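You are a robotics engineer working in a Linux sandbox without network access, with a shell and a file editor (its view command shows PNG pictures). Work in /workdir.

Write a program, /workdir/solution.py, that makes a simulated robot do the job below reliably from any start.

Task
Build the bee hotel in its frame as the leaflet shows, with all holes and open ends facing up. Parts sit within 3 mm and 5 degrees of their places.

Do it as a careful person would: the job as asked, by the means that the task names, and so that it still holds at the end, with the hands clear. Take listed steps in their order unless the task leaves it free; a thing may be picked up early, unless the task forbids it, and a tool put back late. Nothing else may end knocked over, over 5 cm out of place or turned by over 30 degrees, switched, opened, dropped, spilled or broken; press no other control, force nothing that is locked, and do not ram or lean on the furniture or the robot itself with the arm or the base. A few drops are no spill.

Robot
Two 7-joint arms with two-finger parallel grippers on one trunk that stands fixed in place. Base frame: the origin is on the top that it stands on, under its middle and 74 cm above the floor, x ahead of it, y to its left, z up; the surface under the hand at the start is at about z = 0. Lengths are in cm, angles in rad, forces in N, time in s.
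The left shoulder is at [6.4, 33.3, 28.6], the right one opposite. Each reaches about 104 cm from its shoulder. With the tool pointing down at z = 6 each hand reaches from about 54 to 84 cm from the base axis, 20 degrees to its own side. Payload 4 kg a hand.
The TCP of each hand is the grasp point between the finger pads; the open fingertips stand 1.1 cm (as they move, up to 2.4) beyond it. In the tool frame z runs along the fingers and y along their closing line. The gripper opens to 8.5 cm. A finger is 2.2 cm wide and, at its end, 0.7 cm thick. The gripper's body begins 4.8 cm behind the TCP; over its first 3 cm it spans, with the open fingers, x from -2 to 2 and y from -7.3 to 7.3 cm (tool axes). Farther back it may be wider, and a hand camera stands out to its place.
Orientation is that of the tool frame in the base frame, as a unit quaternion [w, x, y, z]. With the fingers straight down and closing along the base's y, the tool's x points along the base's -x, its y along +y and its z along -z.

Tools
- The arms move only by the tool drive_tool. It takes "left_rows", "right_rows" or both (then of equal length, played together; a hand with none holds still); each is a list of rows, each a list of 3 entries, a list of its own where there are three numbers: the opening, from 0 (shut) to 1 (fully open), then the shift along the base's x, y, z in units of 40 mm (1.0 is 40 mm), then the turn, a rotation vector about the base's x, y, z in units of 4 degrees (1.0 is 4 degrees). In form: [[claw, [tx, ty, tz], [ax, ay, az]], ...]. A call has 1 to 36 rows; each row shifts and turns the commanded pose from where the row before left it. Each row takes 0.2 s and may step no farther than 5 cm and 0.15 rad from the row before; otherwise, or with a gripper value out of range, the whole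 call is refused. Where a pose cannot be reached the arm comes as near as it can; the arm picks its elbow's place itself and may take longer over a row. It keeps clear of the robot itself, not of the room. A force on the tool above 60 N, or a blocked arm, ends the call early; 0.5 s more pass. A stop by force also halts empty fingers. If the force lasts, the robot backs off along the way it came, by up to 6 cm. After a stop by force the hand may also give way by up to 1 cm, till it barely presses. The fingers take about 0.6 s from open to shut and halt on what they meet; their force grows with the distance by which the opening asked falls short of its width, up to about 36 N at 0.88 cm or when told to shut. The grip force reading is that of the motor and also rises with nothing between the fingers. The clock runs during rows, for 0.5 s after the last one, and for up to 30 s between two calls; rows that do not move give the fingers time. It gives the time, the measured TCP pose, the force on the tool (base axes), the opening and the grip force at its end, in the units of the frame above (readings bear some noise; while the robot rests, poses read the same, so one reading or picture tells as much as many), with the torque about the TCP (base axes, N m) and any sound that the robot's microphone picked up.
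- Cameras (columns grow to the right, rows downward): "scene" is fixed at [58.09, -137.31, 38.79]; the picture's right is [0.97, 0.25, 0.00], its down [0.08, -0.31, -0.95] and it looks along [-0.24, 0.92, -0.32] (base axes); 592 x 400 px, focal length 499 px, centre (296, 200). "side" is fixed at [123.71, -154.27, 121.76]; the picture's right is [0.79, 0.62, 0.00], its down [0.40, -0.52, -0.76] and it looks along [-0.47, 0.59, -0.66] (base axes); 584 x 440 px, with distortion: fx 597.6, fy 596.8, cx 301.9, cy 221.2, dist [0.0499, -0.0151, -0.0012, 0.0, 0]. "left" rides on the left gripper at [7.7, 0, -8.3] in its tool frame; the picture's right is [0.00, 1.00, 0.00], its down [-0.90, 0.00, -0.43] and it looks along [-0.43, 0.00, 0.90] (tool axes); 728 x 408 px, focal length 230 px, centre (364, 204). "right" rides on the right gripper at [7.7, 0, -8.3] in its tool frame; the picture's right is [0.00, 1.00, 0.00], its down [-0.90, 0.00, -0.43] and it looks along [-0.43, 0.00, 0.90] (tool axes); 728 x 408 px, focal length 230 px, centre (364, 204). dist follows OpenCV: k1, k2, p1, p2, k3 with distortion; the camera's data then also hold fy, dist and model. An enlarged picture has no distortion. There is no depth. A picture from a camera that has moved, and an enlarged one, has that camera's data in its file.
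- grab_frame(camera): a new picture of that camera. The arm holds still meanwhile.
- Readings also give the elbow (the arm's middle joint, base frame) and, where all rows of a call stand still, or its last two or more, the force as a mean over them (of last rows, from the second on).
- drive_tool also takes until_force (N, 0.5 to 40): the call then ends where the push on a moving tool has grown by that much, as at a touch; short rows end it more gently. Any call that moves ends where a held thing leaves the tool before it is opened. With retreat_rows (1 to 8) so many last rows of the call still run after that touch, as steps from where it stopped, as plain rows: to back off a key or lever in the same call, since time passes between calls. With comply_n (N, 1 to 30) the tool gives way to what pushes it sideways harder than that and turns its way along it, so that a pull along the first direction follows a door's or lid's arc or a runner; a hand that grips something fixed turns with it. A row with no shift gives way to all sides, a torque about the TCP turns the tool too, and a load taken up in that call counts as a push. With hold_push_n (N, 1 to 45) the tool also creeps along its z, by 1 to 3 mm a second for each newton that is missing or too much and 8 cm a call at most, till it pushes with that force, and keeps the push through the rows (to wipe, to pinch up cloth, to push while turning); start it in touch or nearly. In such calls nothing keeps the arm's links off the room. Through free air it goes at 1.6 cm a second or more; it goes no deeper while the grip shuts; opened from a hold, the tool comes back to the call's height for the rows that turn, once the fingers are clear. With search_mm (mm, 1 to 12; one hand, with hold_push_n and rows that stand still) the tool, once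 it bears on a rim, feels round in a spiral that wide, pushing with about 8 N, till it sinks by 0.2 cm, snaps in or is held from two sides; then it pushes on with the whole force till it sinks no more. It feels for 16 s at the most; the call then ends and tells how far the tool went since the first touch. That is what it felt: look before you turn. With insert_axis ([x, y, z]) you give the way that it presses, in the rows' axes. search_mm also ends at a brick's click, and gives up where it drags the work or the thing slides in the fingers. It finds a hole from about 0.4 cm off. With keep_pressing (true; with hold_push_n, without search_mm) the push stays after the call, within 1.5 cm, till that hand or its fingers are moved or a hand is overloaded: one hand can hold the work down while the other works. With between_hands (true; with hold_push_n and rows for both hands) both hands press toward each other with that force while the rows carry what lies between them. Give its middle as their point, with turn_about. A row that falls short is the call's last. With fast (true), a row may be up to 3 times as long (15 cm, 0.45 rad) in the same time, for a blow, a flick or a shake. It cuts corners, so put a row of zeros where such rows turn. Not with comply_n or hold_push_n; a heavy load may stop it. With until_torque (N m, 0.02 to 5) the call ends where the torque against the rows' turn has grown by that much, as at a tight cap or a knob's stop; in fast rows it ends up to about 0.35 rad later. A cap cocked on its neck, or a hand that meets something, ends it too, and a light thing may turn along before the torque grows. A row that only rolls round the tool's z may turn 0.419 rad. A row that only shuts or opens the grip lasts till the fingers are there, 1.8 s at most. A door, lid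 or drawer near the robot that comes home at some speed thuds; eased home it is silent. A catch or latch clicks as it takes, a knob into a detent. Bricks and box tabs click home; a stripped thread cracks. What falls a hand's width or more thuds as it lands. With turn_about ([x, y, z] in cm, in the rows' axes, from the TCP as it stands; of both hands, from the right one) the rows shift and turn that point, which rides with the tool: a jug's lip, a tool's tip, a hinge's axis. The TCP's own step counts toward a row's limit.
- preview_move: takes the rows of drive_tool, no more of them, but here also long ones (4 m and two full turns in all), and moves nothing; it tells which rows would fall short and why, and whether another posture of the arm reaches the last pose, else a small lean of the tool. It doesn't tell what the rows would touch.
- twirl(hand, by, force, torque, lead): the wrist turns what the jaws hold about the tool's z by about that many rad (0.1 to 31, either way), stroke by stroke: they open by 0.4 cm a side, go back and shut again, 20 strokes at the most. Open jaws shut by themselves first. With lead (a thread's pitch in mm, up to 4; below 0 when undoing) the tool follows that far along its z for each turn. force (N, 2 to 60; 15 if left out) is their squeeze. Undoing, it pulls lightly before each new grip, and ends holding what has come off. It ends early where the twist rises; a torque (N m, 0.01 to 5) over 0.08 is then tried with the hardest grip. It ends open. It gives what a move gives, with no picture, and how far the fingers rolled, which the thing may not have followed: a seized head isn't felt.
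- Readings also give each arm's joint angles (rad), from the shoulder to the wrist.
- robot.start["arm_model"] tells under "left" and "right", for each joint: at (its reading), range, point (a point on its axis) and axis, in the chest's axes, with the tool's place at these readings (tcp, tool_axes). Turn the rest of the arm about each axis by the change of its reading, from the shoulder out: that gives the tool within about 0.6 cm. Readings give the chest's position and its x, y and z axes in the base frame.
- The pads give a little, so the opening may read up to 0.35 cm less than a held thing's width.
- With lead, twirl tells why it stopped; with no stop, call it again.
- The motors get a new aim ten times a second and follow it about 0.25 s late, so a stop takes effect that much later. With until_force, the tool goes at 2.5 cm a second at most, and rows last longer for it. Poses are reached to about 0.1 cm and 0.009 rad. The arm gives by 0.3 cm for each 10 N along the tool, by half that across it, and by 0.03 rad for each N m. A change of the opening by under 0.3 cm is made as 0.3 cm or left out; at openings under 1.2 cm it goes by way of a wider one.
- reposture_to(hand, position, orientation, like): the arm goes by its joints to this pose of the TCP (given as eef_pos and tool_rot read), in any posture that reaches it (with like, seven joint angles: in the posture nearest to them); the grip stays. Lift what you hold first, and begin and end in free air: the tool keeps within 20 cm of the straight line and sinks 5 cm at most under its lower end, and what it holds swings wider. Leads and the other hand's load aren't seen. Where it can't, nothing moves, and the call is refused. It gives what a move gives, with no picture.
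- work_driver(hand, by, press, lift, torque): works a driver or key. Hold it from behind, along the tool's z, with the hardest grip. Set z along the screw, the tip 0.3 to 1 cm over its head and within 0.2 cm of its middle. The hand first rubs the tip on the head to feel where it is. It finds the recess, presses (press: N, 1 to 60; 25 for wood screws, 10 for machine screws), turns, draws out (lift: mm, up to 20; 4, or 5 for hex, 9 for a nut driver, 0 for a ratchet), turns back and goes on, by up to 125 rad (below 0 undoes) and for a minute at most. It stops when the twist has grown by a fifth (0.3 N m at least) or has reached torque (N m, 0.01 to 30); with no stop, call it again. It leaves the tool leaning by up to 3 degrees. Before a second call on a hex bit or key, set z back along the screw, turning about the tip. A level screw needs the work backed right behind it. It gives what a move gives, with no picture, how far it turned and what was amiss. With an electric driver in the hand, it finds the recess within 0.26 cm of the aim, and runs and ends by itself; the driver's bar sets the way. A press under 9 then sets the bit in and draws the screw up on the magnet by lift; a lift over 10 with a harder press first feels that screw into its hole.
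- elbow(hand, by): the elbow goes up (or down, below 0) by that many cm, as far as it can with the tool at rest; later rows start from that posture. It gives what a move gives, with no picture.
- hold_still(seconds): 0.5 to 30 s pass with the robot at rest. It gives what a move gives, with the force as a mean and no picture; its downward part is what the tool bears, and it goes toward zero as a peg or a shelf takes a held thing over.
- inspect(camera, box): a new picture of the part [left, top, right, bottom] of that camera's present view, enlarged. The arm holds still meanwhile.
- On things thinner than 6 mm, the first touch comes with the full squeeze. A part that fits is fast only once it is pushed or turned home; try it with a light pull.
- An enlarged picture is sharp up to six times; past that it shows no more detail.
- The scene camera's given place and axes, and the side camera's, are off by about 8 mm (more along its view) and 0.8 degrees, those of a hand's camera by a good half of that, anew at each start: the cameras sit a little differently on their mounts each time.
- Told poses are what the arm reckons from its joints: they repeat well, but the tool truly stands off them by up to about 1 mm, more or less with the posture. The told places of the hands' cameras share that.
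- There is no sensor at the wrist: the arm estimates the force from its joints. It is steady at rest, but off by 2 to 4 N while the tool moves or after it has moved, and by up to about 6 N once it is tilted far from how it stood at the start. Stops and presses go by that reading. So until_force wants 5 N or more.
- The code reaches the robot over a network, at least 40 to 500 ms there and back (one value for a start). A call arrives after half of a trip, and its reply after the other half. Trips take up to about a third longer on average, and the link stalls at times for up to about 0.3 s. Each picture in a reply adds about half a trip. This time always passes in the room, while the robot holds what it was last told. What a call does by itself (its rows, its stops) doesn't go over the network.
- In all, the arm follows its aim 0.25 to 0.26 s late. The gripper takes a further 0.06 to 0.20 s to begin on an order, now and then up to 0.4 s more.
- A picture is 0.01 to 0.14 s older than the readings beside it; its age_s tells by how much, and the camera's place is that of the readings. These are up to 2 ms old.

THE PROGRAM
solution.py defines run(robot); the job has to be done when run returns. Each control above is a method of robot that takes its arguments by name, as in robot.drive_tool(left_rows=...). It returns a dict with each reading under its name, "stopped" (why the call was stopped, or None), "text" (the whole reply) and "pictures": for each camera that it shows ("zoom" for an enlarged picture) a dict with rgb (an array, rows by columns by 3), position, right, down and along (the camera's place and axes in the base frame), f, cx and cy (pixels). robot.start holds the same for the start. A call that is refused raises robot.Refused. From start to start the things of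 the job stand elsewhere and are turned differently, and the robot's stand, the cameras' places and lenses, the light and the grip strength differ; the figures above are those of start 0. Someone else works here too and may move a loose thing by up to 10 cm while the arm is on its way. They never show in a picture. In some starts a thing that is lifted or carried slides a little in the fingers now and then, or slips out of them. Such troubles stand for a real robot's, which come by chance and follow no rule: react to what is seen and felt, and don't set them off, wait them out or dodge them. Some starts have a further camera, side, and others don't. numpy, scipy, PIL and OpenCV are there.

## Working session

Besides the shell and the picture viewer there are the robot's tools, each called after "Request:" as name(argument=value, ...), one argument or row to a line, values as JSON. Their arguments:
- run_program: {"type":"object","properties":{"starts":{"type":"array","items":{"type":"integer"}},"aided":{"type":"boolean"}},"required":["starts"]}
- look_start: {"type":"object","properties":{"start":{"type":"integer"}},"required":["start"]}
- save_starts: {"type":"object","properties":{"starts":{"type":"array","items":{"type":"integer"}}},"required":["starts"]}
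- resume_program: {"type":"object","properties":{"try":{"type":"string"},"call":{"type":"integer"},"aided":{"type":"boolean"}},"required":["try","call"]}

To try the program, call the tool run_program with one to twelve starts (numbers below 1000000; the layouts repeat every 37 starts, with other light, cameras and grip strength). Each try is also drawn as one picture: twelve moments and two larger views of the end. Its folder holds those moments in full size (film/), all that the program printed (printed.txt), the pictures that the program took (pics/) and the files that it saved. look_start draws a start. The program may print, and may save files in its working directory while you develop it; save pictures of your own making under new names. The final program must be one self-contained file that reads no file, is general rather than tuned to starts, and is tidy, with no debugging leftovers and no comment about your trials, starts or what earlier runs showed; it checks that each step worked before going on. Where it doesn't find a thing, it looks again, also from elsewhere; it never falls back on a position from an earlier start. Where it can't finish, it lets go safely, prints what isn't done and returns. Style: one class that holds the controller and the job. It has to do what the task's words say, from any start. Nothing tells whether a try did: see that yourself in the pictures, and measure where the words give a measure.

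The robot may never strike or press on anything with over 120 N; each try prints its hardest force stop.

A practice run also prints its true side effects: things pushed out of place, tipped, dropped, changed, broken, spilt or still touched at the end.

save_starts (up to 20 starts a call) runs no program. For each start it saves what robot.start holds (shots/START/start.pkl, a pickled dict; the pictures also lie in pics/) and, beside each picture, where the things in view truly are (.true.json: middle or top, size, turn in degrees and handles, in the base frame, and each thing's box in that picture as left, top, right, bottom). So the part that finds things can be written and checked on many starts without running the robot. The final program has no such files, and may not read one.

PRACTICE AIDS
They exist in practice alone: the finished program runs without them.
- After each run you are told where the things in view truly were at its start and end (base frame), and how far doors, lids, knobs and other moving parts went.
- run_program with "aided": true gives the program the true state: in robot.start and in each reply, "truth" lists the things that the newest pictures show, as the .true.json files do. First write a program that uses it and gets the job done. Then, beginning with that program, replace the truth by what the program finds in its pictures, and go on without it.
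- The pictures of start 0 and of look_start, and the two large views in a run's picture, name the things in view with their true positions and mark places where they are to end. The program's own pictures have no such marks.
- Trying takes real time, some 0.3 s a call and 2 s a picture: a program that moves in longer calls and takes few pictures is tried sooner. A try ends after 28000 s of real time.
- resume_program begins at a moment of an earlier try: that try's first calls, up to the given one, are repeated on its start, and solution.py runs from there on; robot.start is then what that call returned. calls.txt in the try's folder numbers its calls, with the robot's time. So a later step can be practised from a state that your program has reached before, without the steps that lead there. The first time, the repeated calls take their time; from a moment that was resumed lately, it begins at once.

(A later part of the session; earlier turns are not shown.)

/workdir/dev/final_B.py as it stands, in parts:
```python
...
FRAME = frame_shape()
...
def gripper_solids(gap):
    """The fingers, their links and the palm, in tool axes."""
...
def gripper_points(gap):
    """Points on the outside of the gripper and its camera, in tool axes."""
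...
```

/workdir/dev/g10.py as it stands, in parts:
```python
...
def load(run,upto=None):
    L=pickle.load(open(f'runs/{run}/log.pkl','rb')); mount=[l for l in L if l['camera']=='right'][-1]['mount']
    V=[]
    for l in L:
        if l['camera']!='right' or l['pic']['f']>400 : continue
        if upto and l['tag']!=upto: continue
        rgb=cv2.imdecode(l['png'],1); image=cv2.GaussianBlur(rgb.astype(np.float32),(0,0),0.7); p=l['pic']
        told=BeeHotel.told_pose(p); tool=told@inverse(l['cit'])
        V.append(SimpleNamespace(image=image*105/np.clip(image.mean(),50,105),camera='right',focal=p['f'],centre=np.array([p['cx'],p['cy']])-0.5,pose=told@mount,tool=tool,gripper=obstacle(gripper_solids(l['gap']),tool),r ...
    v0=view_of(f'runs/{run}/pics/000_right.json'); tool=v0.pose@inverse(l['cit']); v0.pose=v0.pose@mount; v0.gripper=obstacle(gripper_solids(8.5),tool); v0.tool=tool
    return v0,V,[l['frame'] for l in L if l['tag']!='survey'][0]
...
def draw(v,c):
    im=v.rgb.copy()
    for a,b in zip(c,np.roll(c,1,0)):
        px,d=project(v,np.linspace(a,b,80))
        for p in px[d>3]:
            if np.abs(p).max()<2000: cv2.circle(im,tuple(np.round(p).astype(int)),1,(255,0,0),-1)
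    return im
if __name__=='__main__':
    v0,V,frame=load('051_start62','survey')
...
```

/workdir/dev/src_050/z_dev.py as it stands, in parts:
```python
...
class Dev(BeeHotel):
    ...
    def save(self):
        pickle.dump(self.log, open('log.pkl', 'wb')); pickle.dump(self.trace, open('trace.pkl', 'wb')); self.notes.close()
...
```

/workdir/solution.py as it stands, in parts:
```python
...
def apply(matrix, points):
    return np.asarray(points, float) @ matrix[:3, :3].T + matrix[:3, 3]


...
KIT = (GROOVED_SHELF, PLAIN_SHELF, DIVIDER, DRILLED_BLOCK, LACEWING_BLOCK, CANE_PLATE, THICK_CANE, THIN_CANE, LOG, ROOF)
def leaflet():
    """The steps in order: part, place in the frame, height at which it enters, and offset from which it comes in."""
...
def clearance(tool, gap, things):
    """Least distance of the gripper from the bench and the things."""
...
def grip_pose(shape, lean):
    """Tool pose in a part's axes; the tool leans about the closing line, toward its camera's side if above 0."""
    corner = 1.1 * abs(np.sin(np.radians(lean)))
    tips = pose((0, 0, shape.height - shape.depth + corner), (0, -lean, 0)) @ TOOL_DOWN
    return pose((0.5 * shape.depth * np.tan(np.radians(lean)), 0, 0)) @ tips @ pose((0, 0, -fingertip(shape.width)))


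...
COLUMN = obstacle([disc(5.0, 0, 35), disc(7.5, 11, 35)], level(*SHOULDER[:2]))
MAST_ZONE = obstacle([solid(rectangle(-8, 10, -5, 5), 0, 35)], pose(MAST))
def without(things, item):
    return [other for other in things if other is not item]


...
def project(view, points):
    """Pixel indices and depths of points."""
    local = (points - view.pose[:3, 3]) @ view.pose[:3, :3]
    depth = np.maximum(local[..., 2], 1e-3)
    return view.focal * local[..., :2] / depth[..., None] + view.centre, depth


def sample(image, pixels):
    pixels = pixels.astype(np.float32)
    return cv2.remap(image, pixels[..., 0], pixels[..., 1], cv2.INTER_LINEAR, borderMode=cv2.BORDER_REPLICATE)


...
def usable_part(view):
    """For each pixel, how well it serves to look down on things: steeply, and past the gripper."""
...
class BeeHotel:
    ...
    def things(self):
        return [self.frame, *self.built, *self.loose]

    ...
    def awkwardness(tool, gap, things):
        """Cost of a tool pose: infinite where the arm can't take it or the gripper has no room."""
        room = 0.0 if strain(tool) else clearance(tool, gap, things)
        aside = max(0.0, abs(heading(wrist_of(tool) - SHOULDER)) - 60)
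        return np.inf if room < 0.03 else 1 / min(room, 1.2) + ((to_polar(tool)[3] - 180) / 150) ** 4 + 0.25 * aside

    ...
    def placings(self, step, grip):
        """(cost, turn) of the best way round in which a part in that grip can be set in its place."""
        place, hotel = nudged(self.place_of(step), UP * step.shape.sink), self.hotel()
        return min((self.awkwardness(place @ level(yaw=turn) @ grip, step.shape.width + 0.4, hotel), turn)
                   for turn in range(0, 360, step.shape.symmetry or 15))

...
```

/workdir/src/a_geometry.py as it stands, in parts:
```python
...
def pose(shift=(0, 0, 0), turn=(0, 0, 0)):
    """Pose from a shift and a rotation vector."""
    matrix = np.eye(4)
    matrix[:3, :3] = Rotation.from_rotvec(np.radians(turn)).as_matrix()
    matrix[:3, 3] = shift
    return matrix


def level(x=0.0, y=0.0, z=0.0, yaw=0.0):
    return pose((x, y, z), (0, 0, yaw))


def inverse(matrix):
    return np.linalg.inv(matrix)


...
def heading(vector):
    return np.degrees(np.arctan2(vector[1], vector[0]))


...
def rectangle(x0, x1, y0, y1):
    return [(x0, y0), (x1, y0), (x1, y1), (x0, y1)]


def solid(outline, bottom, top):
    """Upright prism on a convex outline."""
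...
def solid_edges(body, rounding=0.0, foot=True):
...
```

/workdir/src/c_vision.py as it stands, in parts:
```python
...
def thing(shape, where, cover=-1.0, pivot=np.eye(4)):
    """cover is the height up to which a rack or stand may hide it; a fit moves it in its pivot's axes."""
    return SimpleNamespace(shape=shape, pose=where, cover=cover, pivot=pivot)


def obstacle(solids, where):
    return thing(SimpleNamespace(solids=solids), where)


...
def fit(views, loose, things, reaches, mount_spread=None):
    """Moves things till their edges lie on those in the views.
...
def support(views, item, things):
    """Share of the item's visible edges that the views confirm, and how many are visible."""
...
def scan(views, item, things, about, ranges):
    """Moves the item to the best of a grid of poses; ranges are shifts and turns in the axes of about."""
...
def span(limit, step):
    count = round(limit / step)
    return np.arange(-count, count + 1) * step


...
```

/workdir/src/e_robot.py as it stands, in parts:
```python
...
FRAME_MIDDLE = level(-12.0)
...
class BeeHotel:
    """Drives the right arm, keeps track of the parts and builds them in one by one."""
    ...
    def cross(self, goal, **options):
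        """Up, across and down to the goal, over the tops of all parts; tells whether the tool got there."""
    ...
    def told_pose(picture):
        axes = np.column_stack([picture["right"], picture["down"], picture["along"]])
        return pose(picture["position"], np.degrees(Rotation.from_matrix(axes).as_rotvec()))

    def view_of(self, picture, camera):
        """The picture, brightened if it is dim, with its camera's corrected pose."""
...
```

View /workdir/dev/m2.png

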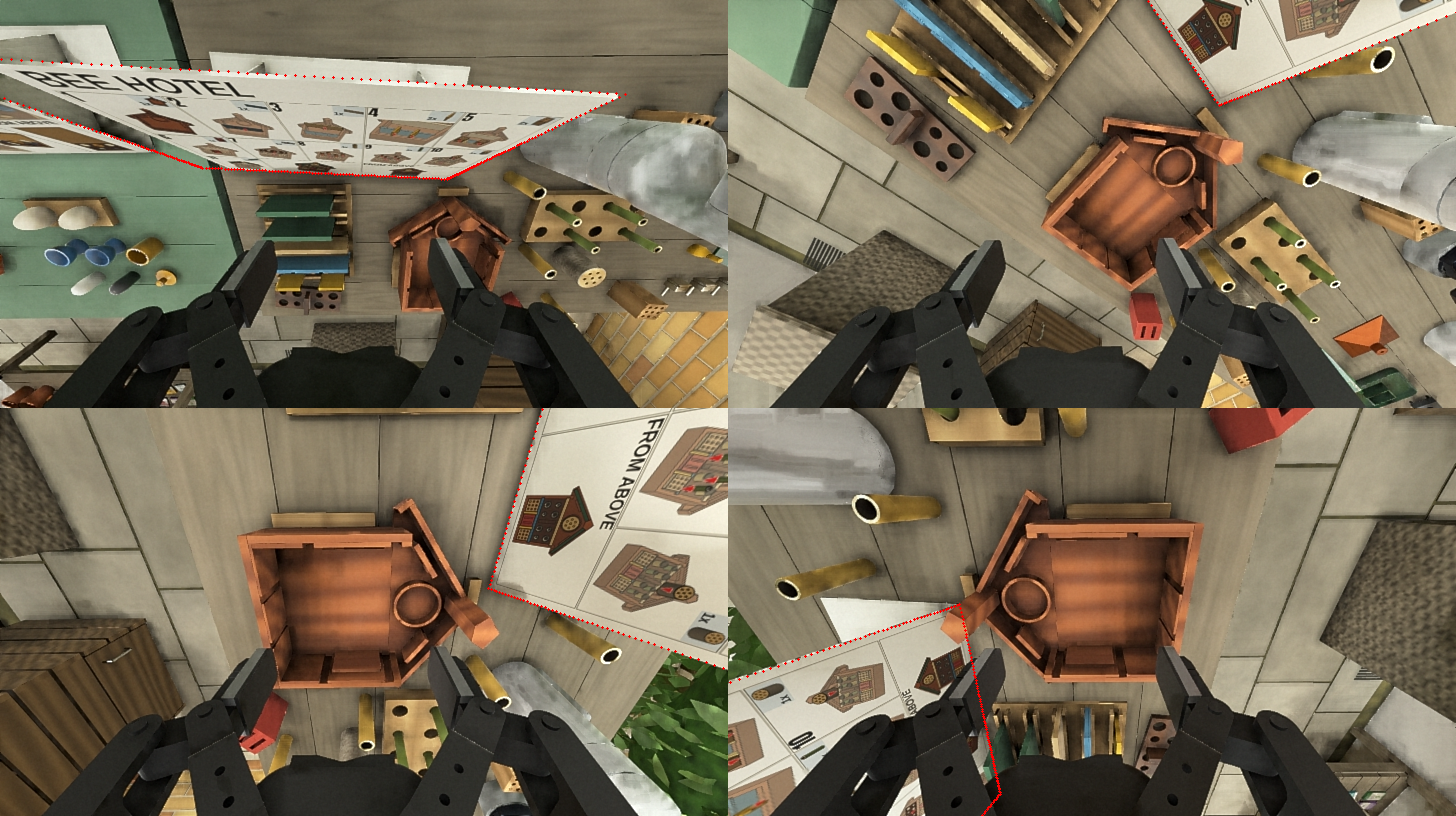

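```bash
cd /workdir && nproc; cat > dev/g12.py <<'E'
from g10 import *
from multiprocessing import Pool
import os
cv2.setNumThreads(1)
LEAN=pose((0,0,0.55),(0,-30,0))
board=solid(rectangle(-0.3,0,-48,0),0,30.3)
SH=SimpleNamespace(solids=[board],edges=solid_edges(board))
SH.edges=SH.edges[SH.edges[:,0]>-0.01]
def plain(run):
    V=[]
    for f in sorted(glob.glob(f'runs/{run}/pics/*_right.json')):
        V.append(f)
    def mk(f):
        v=view_of(f); R=v.pose[:3,:3]; z=R@np.array([0,-0.43,0.903]); x=R@np.array([0,-0.903,-0.43]); T=np.eye(4); T[:3,:3]=np.c_[x,np.cross(z,x),z]; T[:3,3]=v.pose[:3,3]-7.7*x+8.3*z
        v.gripper=obstacle(gripper_solids(8.5),T); v.tool=T; return v
    return [mk(f) for f in V[:13]],[mk(f) for f in V[-4:]]
def find(views,guess,F,dx=5,dy=6):
    best=[]
    for yaw in span(9,1):
        it=thing(SH,guess@level(yaw=yaw)@LEAN,pivot=inverse(LEAN))
        scan(views,it,[F],guess,[span(dx,0.25),span(dy,0.25),0,0,0,0])
        fit(views,[(it,[1,1,0,0,0,2])],[F],(0.6,0.4,0.25))
        best.append((support(views,it,[F])[0],it))
    s,it=max(best,key=itemgetter(0)); p=it.pose@inverse(LEAN); return s,p
def one(run):
    A,B=plain(run)
    mid=np.mean([v.tool[:3,3] for v in A[9:13]],0)*(1,1,0); F=thing(FRAME,level(*mid)@inverse(FRAME_MIDDLE))
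    g=F.pose@level(-30,-1)
    s,p=find([A[0]]+[v for v in A[1:9] if v.tool[1,3]<-45]+A[9:13],g,F)
    s1,p1=find(A[9:13],p,F,1,1)
    s2,p2=find(B,p,F,8,4)
    r=inverse(F.pose)@p
    return run,F.pose[:2,3].round(0),r[:2,3].round(1),round(heading(r[:,0]),1),round(s,2),'| moved',(p2-p1)[:2,3].round(1),round(heading(p2[:,0])-heading(p1[:,0]),1),round(s1,2),round(s2,2)
if __name__=='__main__':
    runs=[os.path.basename(d) for a in sys.argv[1:] for d in sorted(glob.glob(f'runs/{a}*'))]
    with Pool(4) as P:
        for r in P.imap(one,runs): print(*r,flush=True)
E
timeout 560 python dev/g12.py 046 048 050 051 045 036
```

```text
2
046_start20 [ 48. -49.] [-30.5   4. ] -9.9 0.66 | moved [-0.1  0. ] 0.3 0.76 0.73
046_start21 [ 53. -49.] [-31.3  -0.3] -9.9 0.56 | moved [0. 0.] -0.0 0.77 0.76
046_start22 [ 48. -44.] [-32.7  -0.8] -5.2 0.68 | moved [-0.2  0.1] 0.8 0.85 0.86
046_start23 [ 48. -44.] [-26.    0.7] -0.8 0.41 | moved [-0.8 -1.4] 3.0 0.45 0.5
046_start24 [ 48. -44.] [-25.9  -3.2] 1.1 0.44 | moved [-0.1 -0.4] 0.1 0.48 0.54
046_start25 [ 43. -50.] [-29.5  -1.5] -4.9 0.6 | moved [0.6 2.1] -1.2 0.74 0.58
046_start26 [ 53. -48.] [-30.   -2.8] -9.9 0.59 | moved [0. 0.] 0.1 0.72 0.69
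046_start27 [ 53. -50.] [-26.1   4.5] -1.5 0.4 | moved [-1.  -4.4] 0.1 0.4 0.35
046_start28 [ 48. -49.] [-33.7   2.6] 1.2 0.59 | moved [-0.  0.] 0.1 0.82 0.84
046_start29 [ 48. -44.] [-25.6  -3.1] -0.8 0.45 | moved [-0.1 -0.5] 0.6 0.55 0.6
046_start30 [ 54. -49.] [-34.5   3.4] -8.2 0.74 | moved [0. 0.] 0.1 0.73 0.72
046_start31 [ 48. -44.] [-26.6  -4.1] -0.0 0.41 | moved [-0. -0.] 0.3 0.51 0.56
048_start25 [ 43. -50.] [-29.4  -1.4] -3.8 0.61 | moved [-6.8  1.1] 8.4 0.79 0.76
050_start32 [ 53. -50.] [-26.8   1.6] -0.9 0.37 | moved [0.3 0.6] -0.7 0.52 0.5
050_start33 [ 54. -49.] [-30.5  -0.5] -11.6 0.69 | moved [-1.  -0.4] 1.2 0.64 0.69
050_start34 [ 53. -49.] [-34.1   5.4] -8.6 0.45 | moved [0.1 1.3] -0.2 0.61 0.75
050_start35 [ 53. -39.] [-35.7  -2.7] -2.7 0.43 | moved [ 0. -0.] 0.0 0.6 0.67
050_start36 [ 53. -49.] [-25.7  -5.7] -0.5 0.42 | moved [ 0. -4.] 1.5 0.39 0.43
050_start57 [ 49. -49.] [-31.6   3.8] -8.9 0.61 | moved [ 0.2 -0.1] -0.6 0.8 0.74
050_start58 [ 53. -49.] [-31.6  -0.5] -8.9 0.65 | moved [-0.  0.] 0.2 0.72 0.69
050_start59 [ 48. -44.] [-32.7  -0.9] -5.4 0.56 | moved [-0.  0.] 0.2 0.74 0.75
050_start60 [ 49. -44.] [-25.8  -5.8] -0.2 0.42 | moved [-0.  -0.2] -0.2 0.4 0.45
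050_start61 [ 48. -44.] [-26.5  -3.9] 1.0 0.47 | moved [ 0.  -0.1] -0.3 0.62 0.52
050_start62 [ 44. -49.] [-29.9  -1.7] -2.6 0.49 | moved [-6.9  1.1] 8.7 0.71 0.71
050_start63 [ 53. -49.] [-29.8  -2.5] -10.1 0.52 | moved [ 0. -0.] -0.0 0.94 0.89
051_start57 [ 49. -49.] [-31.2   3.6] -9.2 0.54 | moved [ 0.3 -0.1] -0.7 0.78 0.76
051_start62 [ 44. -49.] [-29.9  -1.7] -2.5 0.47 | moved [-6.8  1. ] 8.4 0.72 0.7
045_start195 [ 53. -55.] [-34.4   3.7] 1.2 0.5 | moved [ 0. -0.] -0.1 0.68 0.68
045_start196 [ 53. -50.] [-26.5  -3.3] -0.4 0.38 | moved [-0.   0.2] -0.0 0.36 0.4
045_start197 [ 54. -49.] [-27.   -3.8] 0.1 0.49 | moved [-0. -0.] 0.0 0.57 0.53
045_start198 [ 53. -49.] [-29.7   5. ] -8.9 0.59 | moved [ 0.1 -0.2] -3.1 0.69 0.59
045_start199 [ 43. -54.] [-25.8  -3.5] -0.8 0.4 | moved [-0.4 -0.5] 0.7 0.46 0.46
045_start200 [ 48. -44.] [-35.4   2.7] -2.2 0.55 | moved [0. 0.] -0.0 0.86 0.86
045_start201 [ 48. -44.] [-26.   -4.9] -0.3 0.45 | moved [ 0.  -3.8] -0.1 0.49 0.6
045_start202 [ 48. -49.] [-31.7   2.8] 2.6 0.59 | moved [ 0.1 -0. ] -0.1 0.73 0.71
045_start203 [ 53. -49.] [-33.8   2.1] -9.6 0.82 | moved [-0.1  0.1] 0.2 0.71 0.67
045_start204 [ 53. -49.] [-25.7   0.7] -1.1 0.34 | moved [ 0.4 -0.4] -2.1 0.44 0.48
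036_start185 [ 54. -49.] [-35.7  -1.7] -3.0 0.43 | moved [ 0.1 -0.1] -1.5 0.72 0.75
036_start186 [ 53. -49.] [-25.3   1.6] -2.0 0.36 | moved [ 0.  -0.6] -0.1 0.54 0.46
036_start187 [ 44. -49.] [-35.2   3.6] -4.0 0.42 | moved [-0.   0.1] -0.6 0.69 0.88
036_start188 [ 54. -49.] [-26.2  -1.4] -1.0 0.39 | moved [ 0.  -0.1] 0.1 0.49 0.46
036_start189 [ 53. -49.] [-30.8   4.8] -8.9 0.54 | moved [-0.  0.] 0.1 0.68 0.67
036_start190 [ 53. -49.] [-33.   -1.1] -8.5 0.68 | moved [-0.  0.] 0.1 0.77 0.79
036_start191 [ 48. -54.] [-25.9   1.7] -0.5 0.37 | moved [-0.2 -3.9] 0.4 0.44 0.46
036_start192 [ 53. -49.] [-25.6  -4.3] -0.3 0.45 | moved [0.  0.2] -0.2 0.51 0.53
036_start193 [ 53. -49.] [-34.1   5.1] 4.2 0.57 | moved [-6.   0.5] 9.3 0.76 0.65
036_start194 [ 43. -50.] [-35.2   5.1] -4.8 0.35 | moved [-1.1  1.3] -1.2 0.64 0.77
```

```bash
cd /workdir && cat > dev/g13.py <<'E'
import glob, os
from PIL import Image, ImageDraw
R={}
for d in sorted(glob.glob('runs/036*')+glob.glob('runs/045*')+glob.glob('runs/046*')+glob.glob('runs/050_start3*')): R[int(d.split('start')[1])%37]=d
m=Image.new('RGB',(6*320,7*180))
for i,k in enumerate(sorted(R)):
    import json
    fs=sorted(glob.glob(R[k]+'/pics/*_right.json'))[1:9]
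    f=min(fs,key=lambda f:json.load(open(f))['position'][1])
    im=Image.open(f[:-5]+'.png').resize((320,180)); ImageDraw.Draw(im).text((5,165),str(k),fill='yellow'); m.paste(im,(i%6*320,i//6*180))
m.save('dev/m2.png')
E
python dev/g13.py
```

```text
(no output)
```

View /workdir/dev/m2.png

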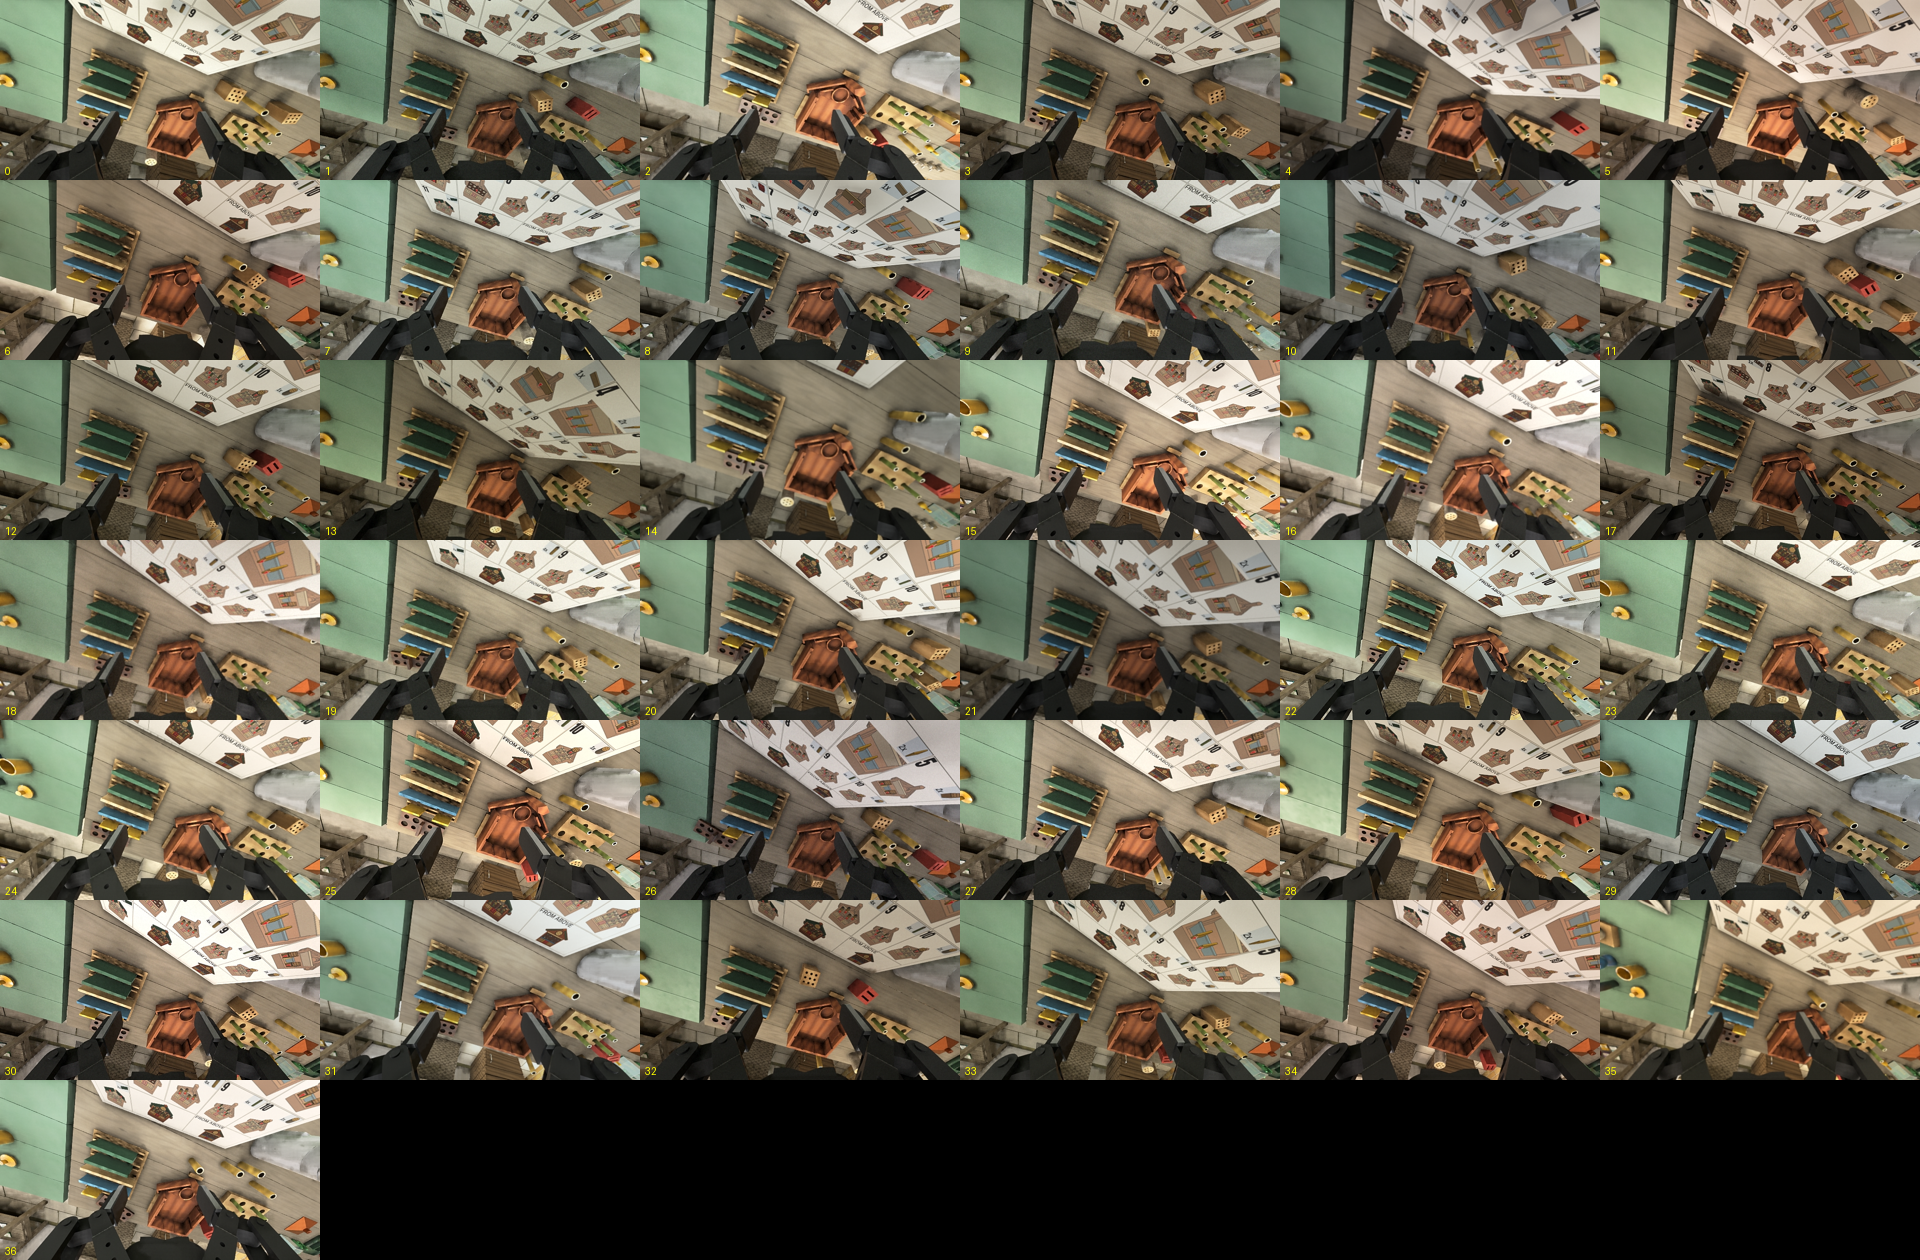

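```bash
cd /workdir && sed -n 176,208p solution.py; sed -n 304,316p solution.py; sed -n 1020,1080p solution.py; cat > dev/g14.py <<'E'
from g12 import *
def spot_leaflet(views, frame):
    rim_points=np.array([(0,-y,0) for y in range(1,40,2)]+[(0,0,z) for z in range(1,20)],float)
    inward=0.6*np.where(rim_points[:,2:]>0,(0,-1,0),(0,0,1))
    turns=[level(yaw=yaw) for yaw in span(20,2)]
    shifts=np.array(list(product(np.arange(-52,-25,0.7),span(14,0.7),[0])))
    best=[]
    for turn in turns:
        pairs=[apply(frame.pose,apply(turn@LEAN,rim_points+side*inward)+shifts[:,None]) for side in (1,-1)]
        score=0
        for v in views:
            a,b=(project(v,p)[0] for p in pairs)
            white=np.log(v.image.min(axis=2)+20)
            score=score+(np.clip(sample(white,a)-np.maximum(sample(white,b),np.median(white)),-0.1,0.3)*np.minimum(sample(v.usable,a),sample(v.usable,b))).sum(axis=1)
        best.append((score.max(),frame.pose@pose(shifts[score.argmax()])@turn))
    s,p=max(best,key=itemgetter(0))
    it=thing(SH,p@LEAN,pivot=inverse(LEAN))
    fit(views,[(it,[1,1,0,0,0,2])],[frame],(0.8,0.5,0.3))
    return s,it
def one(run):
    A,B=plain(run)
    for v in A+B: v.usable=usable_part(v)
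    mid=np.mean([v.tool[:3,3] for v in A[9:13]],0)*(1,1,0); F=thing(FRAME,level(*mid)@inverse(FRAME_MIDDLE))
    s,it=spot_leaflet(A[1:13],F); p=it.pose@inverse(LEAN); r=inverse(F.pose)@p
    s1,i1=spot_leaflet(A[9:13],F); s2,i2=spot_leaflet(B,F)
    v=min(A[1:9],key=lambda v:v.tool[1,3])
    im=cv2.resize(draw(v,apply(it.pose,np.array([(0,0,0),(0,-48,0),(0,-48,30.3),(0,0,30.3)]))),(320,180),interpolation=cv2.INTER_AREA)
    return (run,F.pose[:2,3].round(0),r[:2,3].round(1),round(heading(r[:,0]),1),round(float(s)),round(support(A[1:13],it,[F])[0],2),'| moved',(i2.pose-i1.pose)[:2,3].round(1),round(float(s1)),round(float(s2))),im,p
if __name__=='__main__':
    runs=[os.path.basename(d) for a in sys.argv[1:] for d in sorted(glob.glob(f'runs/{a}*'))]
    ims=[];poses={}
    with Pool(2) as P:
        for r,im,p in P.imap(one,runs): print(*r,flush=True); ims.append(im); poses[r[0]]=p
    pickle.dump(poses,open('dev/leaflets.pkl','wb'))
    ims+=[0*ims[0]]*(-len(ims)%6)
    Image.fromarray(np.vstack([np.hstack(ims[i:i+6]) for i in range(0,len(ims),6)])).save('dev/m2.png')
E
time timeout 560 python dev/g14.py 036 045 046 050_start3
```

```text
SLOTS = (-1.005, 1.005)


def roof_axes(side):
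    """Axes at the gable's tip with x along one roof; y points inward for side -1."""
    return level(APEX_X, yaw=side * (90 - ROOF_PITCH))


def frame_shape():
    solids = [solid(rectangle(-0.88, 0, -9.624, 9.624), 0, WALL_TOP),
              solid(rectangle(-1.184, -0.88, -2.485, 2.485), FLOOR, WALL_TOP),
              solid([(-26.059, 0), (-24.732, 1.9), (-23.331, 0.954), (-23.331, -0.954),
                     (-24.732, -1.9)], FLOOR, 10.01)]
    for side in (-1, 1):
        walls = [(-16.856, -0.88, 8.89, 9.624, 0, WALL_TOP),
                 (-6.163, -0.88, 8.437, 8.89, FLOOR, WALL_TOP),
                 (-14.803, -7.275, 8.437, 8.89, FLOOR, WALL_TOP),
                 (-16.856, -15.906, 8.437, 8.89, FLOOR, WALL_TOP),
                 (-1.184, -0.88, 3.401, 8.437, FLOOR, WALL_TOP),
                 (-14.338, -7.725, 7.945, 8.437, FLOOR, LEDGE_TOP)]
        solids += [solid(rectangle(x0, x1, side * y0, side * y1), z0, z1)
                   for x0, x1, y0, y1, z0, z1 in walls]
        rails = [(2.434, 15.003, 0, 0.591, 0), (15.003, 15.54, 0, 1.693, 0),
                 (6.723, 11.221, 1.702, 2.293, FLOOR)]
        for u0, u1, v0, v1, bottom in rails:
            outline = np.c_[rectangle(u0, u1, -side * v0, -side * v1), np.zeros(4)]
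            solids.append(solid(apply(roof_axes(side), outline)[:, :2], bottom, RAIL_TOP))
    edges = np.vstack([outer_edges(solids, foot=False), rim(RING_X, 0, RING_TOP, 3.139),
                       rim(RING_X, 0, RING_TOP, 2.773, hole=True)])
    skin = [(x, y, WALL_TOP) for x in range(-16, 0) for y in (-9.25, 9.25)]
    return SimpleNamespace(name="frame", solids=solids, edges=edges, skin=skin, symmetry=360)


            for shape, place, entry, approach in steps]


# ---------------------------------------------------------------- the robot

SHOULDER = np.array([6.0, -33.0, 28.57])
MAST = np.array([-4.0, 0.0, 0.0])
UPPER_ARM, FOREARM, WRIST_BEHIND_TCP = 42.08, 31.44, 30.95
WRIST_REACH = (25.5, 71.8)
WRIST_BEND = 114.0
FULL_GAP = 8.5
TOOL_DOWN = pose(turn=(0, 180, 0))


    across = level(yaw=90 - heading(grip[:, 1]))
    best = (np.inf, None)
    for tip, yaw in product((0, 90, -90), range(0, 360, 15)):
        rest = level(yaw=yaw) @ pose(turn=(0, tip, 0)) @ across @ pose(-shape.middle)
        rest = nudged(rest, UP * half_height(shape, rest[:3, :3]))
        if tilt(rest @ grip @ TOOL_DOWN) < 62:
            lift, costs = lift_and_cost(rest @ grip)
            if tip:
                next_tool = level(z=3.0, yaw=heading(rest[:, 2])) @ pose(turn=(0, 45, 0)) @ TOOL_DOWN
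                costs += 15 + 2 * np.sqrt(lift_and_cost(next_tool)[1])
            costs += tolls
            cell = np.unravel_index(costs.argmin(), costs.shape)
            if costs[cell] < best[0]:
                best = costs[cell], nudged(rest, (MAP_X[cell], MAP_Y[cell], lift[cell]))
    return best[1]


# ---------------------------------------------------------------- the job

TRAVEL_HEIGHT = 11.5
CARRY_GAP = 1.3
PARKING = (42.0, 33.0, 40.0)
FALLEN_TILT = 12.0
SWEEP_RADII = (37.0, 44.0, 30.0)
SWAYS = (0.0, 0.1, 0.1, 0.14, 0.0, 0.14, 0.18, 0.18, 0.22)
FRAME_MIDDLE = level(-12.0)
PROP = pose((-1.82, 0, FLOOR), (0, 5, 0))
MOUNT_SPREAD = [0.5, 0.5, 0.5, 0.6, 0.6, 0.6]


def standing(shape):
    """Uncertainty of a thing that stands on a level face."""
    return [0.5, 0.5, 0.0, 0.0, 0.0, 4.0 * bool(shape.symmetry)]


def adrift(shape, spread):
    """Uncertainty of a part that may lie in any way."""
    return spread * np.array([1, 1, 1, 10, 10, 10 * bool(shape.symmetry)])


def foot_of(shape):
    """The corners of a part's foot; of a round one, its middle."""
    corners = shape.solids[0].corners
    return corners[corners[:, 2] == 0] * bool(shape.symmetry)


def best_of(parts):
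    return max(parts, key=lambda part: part.merit)


def overlap(item, other):
    """Whether two things would take up the same room."""
    cores = [(b, apply(inverse(b.pose) @ a.pose, a.shape.skin)) for a, b in ((item, other), (other, item))]
    return any(inside(b.shape.solids, points).any() for b, points in cores)


def sits_at(part, place):
    """Whether a part is within 3 mm and 5 degrees of a place."""
    offset, symmetry = inverse(place) @ part.pose, part.shape.symmetry
    yaw = (heading(offset[:, 0]) + symmetry / 2) % symmetry - symmetry / 2 if symmetry else 0.0
036_start185 [ 54. -49.] [-36.7  -1. ] 0.7 26 0.67 | moved [-0. -0.] 5 5
036_start186 [ 53. -49.] [-38.7   2.3] 4.0 28 0.56 | moved [-0.1  0. ] 5 5
036_start187 [ 44. -49.] [-36.5   4.2] -2.2 20 0.46 | moved [-0.2  0.1] 6 1
036_start188 [ 54. -49.] [-38.6   2. ] 1.0 22 0.58 | moved [ 0.  -0.1] 3 4
036_start189 [ 53. -49.] [-30.5   4. ] -10.0 33 0.34 | moved [-0.5 -0. ] 7 6
036_start190 [ 53. -49.] [-32.8  -1.1] -7.6 31 0.72 | moved [-0.  0.] 7 7
036_start191 [ 48. -54.] [-39.3  13.2] -2.3 17 0.53 | moved [ 0.3 -0. ] 6 6
036_start192 [ 53. -49.] [-39.6   5.7] 5.9 26 0.71 | moved [0. 0.] 5 5
036_start193 [ 53. -49.] [-33.8   5.8] 3.5 29 0.56 | moved [-5.9  0.4] 7 6
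036_start194 [ 43. -50.] [-37.4   6.9] 2.4 17 0.65 | moved [0.4 0.1] 7 6
045_start195 [ 53. -55.] [-35.6   3.9] 2.2 24 0.63 | moved [0. 0.] 6 5
045_start196 [ 53. -50.] [-41.8   1.5] 10.1 20 0.57 | moved [ 0.1 -0.1] 4 3
045_start197 [ 54. -49.] [-41.1  -0.3] 0.8 20 0.61 | moved [-14.4 -14.5] 5 3
045_start198 [ 53. -49.] [-29.7   4.8] -9.0 28 0.59 | moved [-0.   0.1] 7 5
045_start199 [ 43. -54.] [-40.8   1. ] 3.8 9 0.63 | moved [-0.   0.1] 4 4
045_start200 [ 48. -44.] [-36.   3.] -1.1 25 0.54 | moved [0.1 0. ] 5 6
045_start201 [ 48. -44.] [-38.3   4.8] 1.1 19 0.48 | moved [-0.1 -0.1] 5 6
045_start202 [ 48. -49.] [-31.8   2.9] 3.0 27 0.6 | moved [-0.1  0. ] 7 5
045_start203 [ 53. -49.] [-33.8   2. ] -9.6 32 0.79 | moved [-0.  0.] 7 6
045_start204 [ 53. -49.] [-40.2   6.4] 2.5 24 0.4 | moved [-0.2  0.2] 5 5
046_start20 [ 48. -49.] [-30.8   4.2] -10.2 31 0.58 | moved [ 0. -0.] 8 7
046_start21 [ 53. -49.] [-31.2  -0.4] -10.4 29 0.74 | moved [-0.  0.] 7 7
046_start22 [ 48. -44.] [-32.6  -0.8] -5.3 30 0.71 | moved [-0.2  0.1] 6 6
046_start23 [ 48. -44.] [-40.9   3.2] 3.0 22 0.7 | moved [-10.7  -3.6] 5 4
046_start24 [ 48. -44.] [-39.6   0.7] 1.2 20 0.64 | moved [-13.   -9.4] 6 3
046_start25 [ 43. -50.] [-29.7  -1.4] -3.9 22 0.68 | moved [1.6 0.2] 7 3
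046_start26 [ 53. -48.] [-30.2  -2.9] -11.0 28 0.73 | moved [-0.  0.] 7 6
046_start27 [ 53. -50.] [-37.7   0.6] -5.6 22 0.73 | moved [-0.1  0. ] 5 5
046_start28 [ 48. -49.] [-33.4   2.5] 0.2 22 0.43 | moved [-0.  0.] 6 5
046_start29 [ 48. -44.] [-39.3   1.1] -1.9 21 0.68 | moved [-13.9  -6.1] 6 4
046_start30 [ 54. -49.] [-34.5   3.5] -8.1 32 0.69 | moved [0.  0.2] 6 6
046_start31 [ 48. -44.] [-41.5  -0.1] 2.8 14 0.65 | moved [-15.9   4.7] 5 3
050_start32 [ 53. -50.] [-39.9   7.1] -0.6 17 0.63 | moved [-1.4  5.7] 3 4
050_start33 [ 54. -49.] [-30.5  -0.6] -11.6 30 0.66 | moved [0. 0.] 6 6
050_start34 [ 53. -49.] [-35.1   7.3] -5.8 30 0.52 | moved [ 0. -0.] 6 6
050_start35 [ 53. -39.] [-36.7  -1.5] -0.7 28 0.7 | moved [ 0.2 -0.1] 4 5
050_start36 [ 53. -49.] [-40.5   3.8] 5.0 25 0.74 | moved [ 0.7 -0.3] 4 4
real	2m20.185s
user	4m28.052s
sys	0m0.619s
```

View /workdir/dev/m2.png

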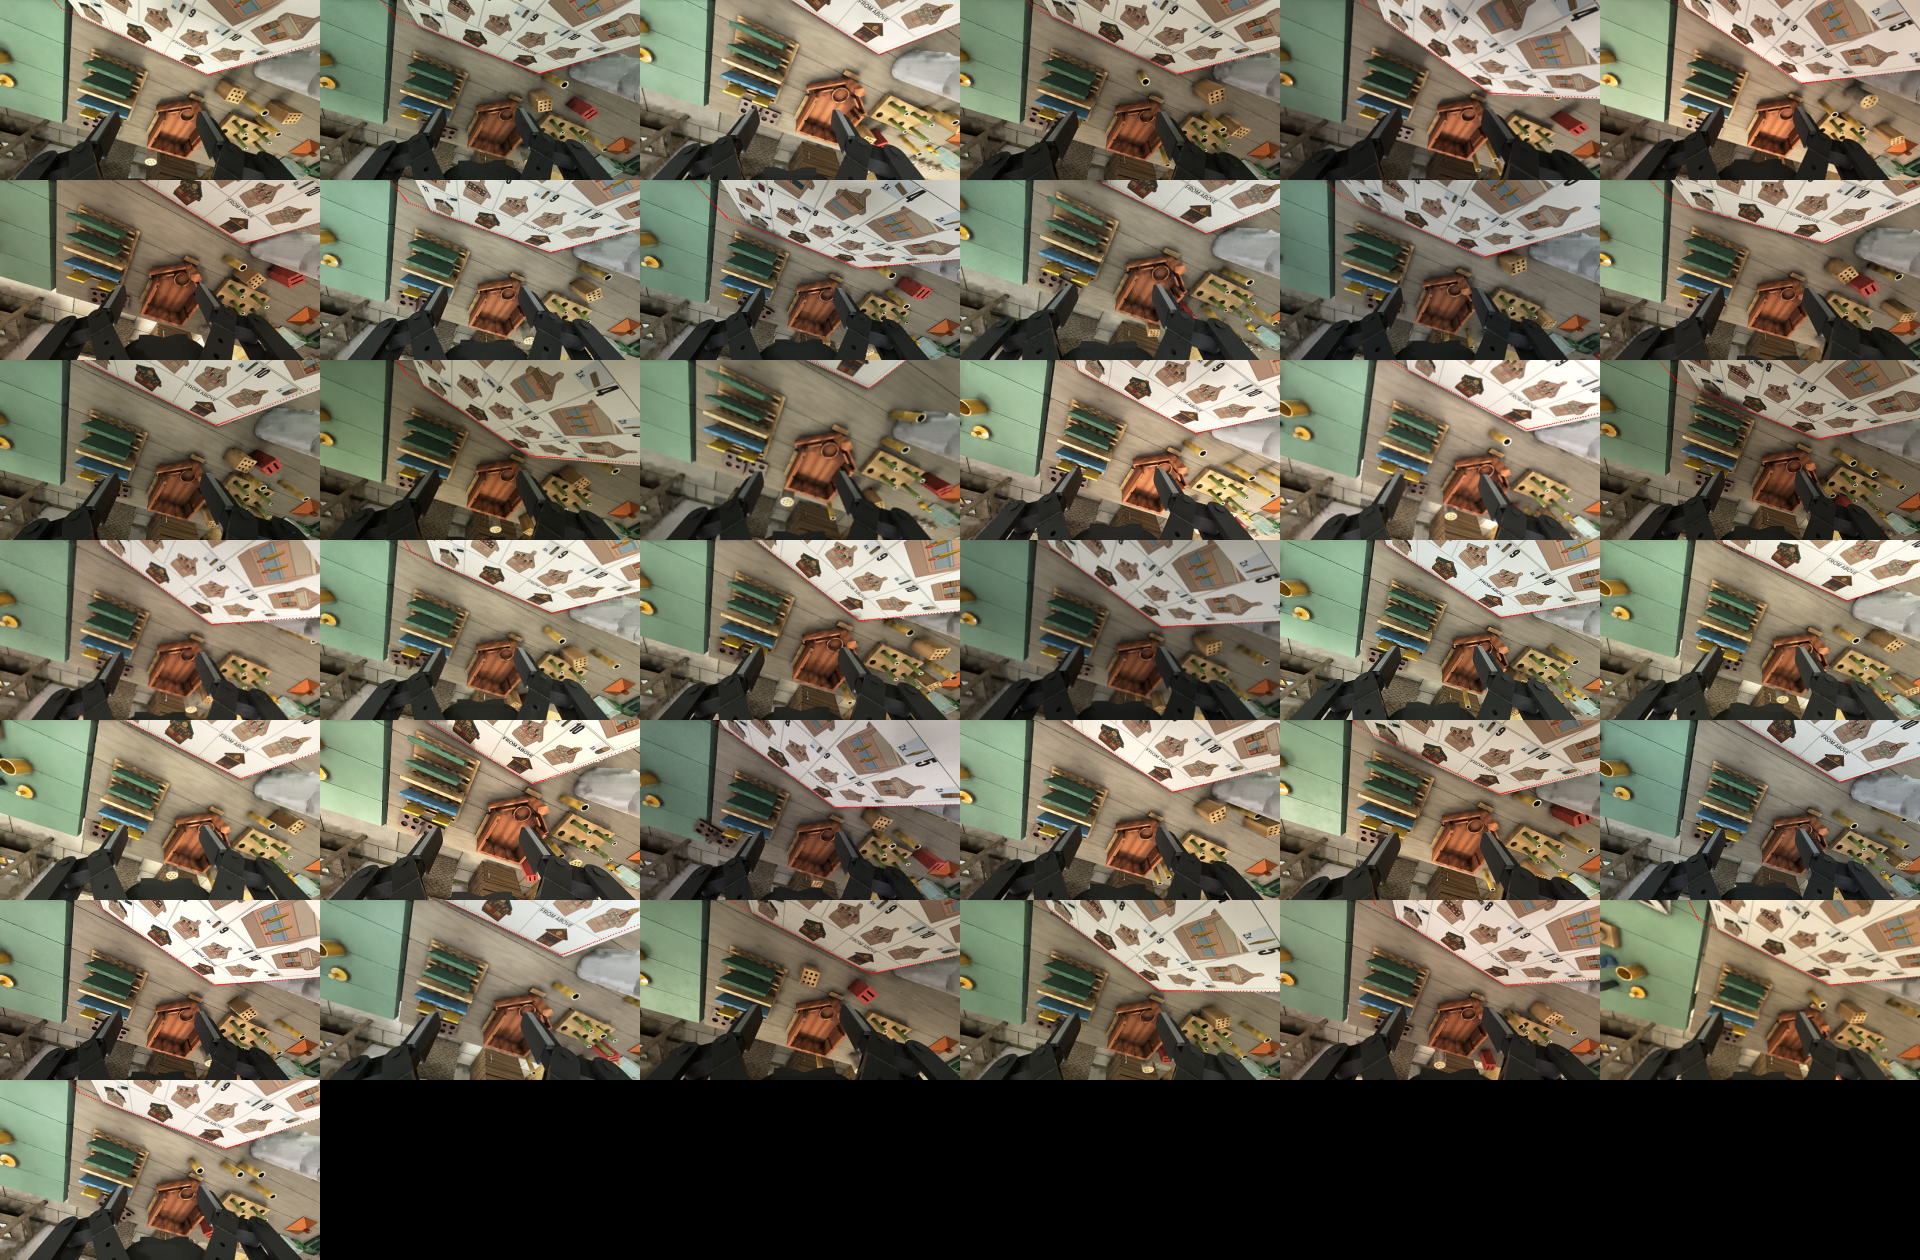

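```bash
cd /workdir && cat > dev/g15.py <<'E'
from g1 import *
P=pickle.load(open('dev/leaflets.pkl','rb'))
wedge=solid([(0.3,0),(-15.2,26.8),(-18,0)],0,48)
def dist(T,gap,p):
    local=apply(inverse(p@pose(turn=(90,0,0)))@T,gripper_points(gap))
    return (local@wedge.normals.T-wedge.offsets).max(axis=1).min()
if __name__=='__main__':
  for run,p in P.items():
    out=[]
    for f in sorted(glob.glob(f'runs/{run}/pics/*_right.json')):
        j=json.load(open(f)); V=BeeHotel.told_pose(j); R=V[:3,:3]; z=R@np.array([0,-0.43,0.903]); x=R@np.array([0,-0.903,-0.43]); T=np.eye(4); T[:3,:3]=np.c_[x,np.cross(z,x),z]; T[:3,3]=V[:3,3]-7.7*x+8.3*z
        d=dist(T,5.0,p)
        if d<2.5: out.append('%s(%.0f,%.0f,%.0f):%.1f'%(f[-14:-11],*T[:3,3],d))
    if out: print(run,int(run.split('start')[1])%37,*out)
E
python dev/g15.py
```

```text
036_start186 1 420(14,-43,14):2.5 423(14,-43,9):0.8 426(14,-43,12):1.7
036_start193 8 000(7,-81,29):0.2 430(16,-39,14):1.4 433(16,-39,9):0.1 462(10,-40,14):-2.9 465(11,-40,9):-3.6
045_start195 10 225(16,-43,7):1.8
046_start28 28 448(13,-42,14):1.9 451(13,-42,9):0.7
```

```bash
cd /workdir && cat > dev/g16.py <<'E'
from g10 import *
from g14 import spot_leaflet, LEAN
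from g15 import dist
import solution
STEPS=[solid(rectangle(-18,1.2-0.58*h,-48,0.1),0,h) for h in np.arange(1.5,28,1.5)]
def state(run,tag):
    L=pickle.load(open(f'runs/{run}/log.pkl','rb')); l=[l for l in L if l['tag']==tag][0]
    S={s.name:s for s in KIT}
    h=BeeHotel.__new__(BeeHotel); h.frame=thing(FRAME,l['frame']); h.loose=[thing(S[n],p) for n,p in l['loose']]; h.built=[thing(S[n],p) for n,p in l['built']]
    h.steps=solution.leaflet() if hasattr(solution,'leaflet') else solution.building_steps(); h.random=np.random.default_rng(0); h.attempts=0; h.held=None; h.missed=[]; h.gap=8.5
    h.aim=[m for m in L[:L.index(l)] if m['camera']=='right'][-1]['tool'] if False else L[[m['tag'] for m in L].index(tag)-1]['tool']
    return h
if __name__=='__main__':
  for run,tags in (('051_start62',['step11']),('036_start193',['step10','step11']),('036_start186',['step11'])):
    v0,V,frame=load(run,'survey')
    for v in V: v.usable=usable_part(v)
    s,it=spot_leaflet(V[:12],thing(FRAME,frame)); p=it.pose@inverse(LEAN); print(run,p[:3,3].round(2),heading(p[:,0]))
    for tag in tags:
        h=state(run,tag); step=h.steps[len(h.built)]
        for part in [q for q in h.loose if q.shape is step.shape]:
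            print(tag,part.pose[:3,3].round(1))
            others=[COLUMN,MAST_ZONE,*without(h.things(),part)]
            R=[]
            for lean in range(-15,43,3):
                for turn in range(0,360,step.shape.grip_step):
                    grip=level(yaw=turn)@grip_pose(step.shape,lean); T=part.pose@grip
                    a=h.awkwardness(T,step.shape.width+1.2,others)
                    if a<np.inf: R.append((dist(T,step.shape.width+1.2,p),lean,round(heading(-T[:,2])),round(a,1),round(clearance(T,3.6,[COLUMN]),1),round(h.placings(step,grip)[0],1)))
            for r in sorted(R)[::-1][:8]: print('   ',np.round(r,1))
E
python dev/g16.py; grep -A3 "step 1[01] " runs/036_start193/notes.txt | grep pick
```

```text
051_start62 [ 13.64 -50.43  -0.  ] -3.298804733761551
step11 [  2.5 -45.1  -0. ]
    [ -1.7  36.  180.   25.    0.4   1.8]
    [ -1.7  39.  180.   24.9   0.5   2. ]
    [ -1.8  42.  180.   25.    0.7   1.9]
    [  -2.6   42.  -165.    21.8    1.6    1.9]
    [  -2.6   39.  -165.    21.5    1.5    2. ]
    [  -2.7   30.  -165.    20.7    1.1    2.2]
    [  -2.7   36.  -165.    21.3    1.4    1.8]
    [  -2.7   33.  -165.    21.     1.3    2.2]
036_start193 [ 19.29 -43.32  -0.  ] 1.5495077257705452
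step10 [ 15.7 -38.6  -0. ]
    [ 1.7 33.   0.   0.8  2.2  1.7]
    [ 1.7 36.   0.   0.8  2.2  2. ]
    [ 1.7 30.   0.   0.8  2.1  1.6]
    [ 1.7 27.   0.   0.8  1.9  1.7]
    [ 1.7 42.   0.   0.8  2.2  1.9]
    [ 1.7 39.   0.   0.8  2.2  2.2]
    [  1.6  42.  -15.    0.8   2.5   1.9]
    [  1.6  39.  -15.    0.8   2.5   2.2]
step10 [ 10.2 -39.9  -0. ]
    [ -3.4  33.  -45.    4.8   0.2   1.7]
    [ -3.5  36.  -45.    3.    0.3   2. ]
    [ -3.5  39.  -45.    3.3   0.5   2.2]
    [ -3.6  42.  -45.    8.9   0.6   1.9]
    [ -3.6  33.  -60.    1.6   0.6   1.7]
    [ -3.7  36.  -60.    1.6   0.7   2. ]
    [ -3.8  39.  -60.    1.5   0.7   2.2]
    [ -3.9  42.  -60.    1.6   0.7   1.9]
step11 [ 10.2 -39.9  -0. ]
    [ -3.4  33.  -45.    4.8   0.2   2.2]
    [ -3.5  36.  -45.    3.    0.3   1.8]
    [ -3.5  39.  -45.    2.2   0.5   2. ]
    [ -3.6  42.  -45.    1.8   0.6   1.9]
    [ -3.6  33.  -60.    1.6   0.6   2.2]
    [ -3.7  36.  -60.    1.4   0.7   1.8]
    [ -3.8  39.  -60.    1.4   0.7   2. ]
    [ -3.9  42.  -60.    1.4   0.7   1.9]
036_start186 [ 14.17 -46.19  -0.  ] 3.8722535747676026
step11 [ 13.9 -42.9  -0. ]
    [ 2.3 33.  15.   1.3  0.8  2.2]
    [ 2.3 36.  15.   1.2  0.9  1.8]
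    [ 2.3 39.  15.   1.   1.   2. ]
    [ 2.3 42.  15.   0.9  1.1  1.9]
    [ 1.9 30.   0.   0.8  1.6  2.2]
    [ 1.9 27.   0.   0.8  1.5  2. ]
    [ 1.9 33.   0.   0.8  1.7  2.2]
    [ 1.9 36.   0.   0.8  1.8  1.8]
pick thick cane 8.60 [ 15.72 -38.58  -0.  ] [ 11.61 -29.85   8.97 179.85   0.06  24.  ] #168
pick thick cane 12.09 [ 10.17 -39.93  -0.03] [  8.56 -59.02   8.91 179.02   0.57  33.  ] #181
```

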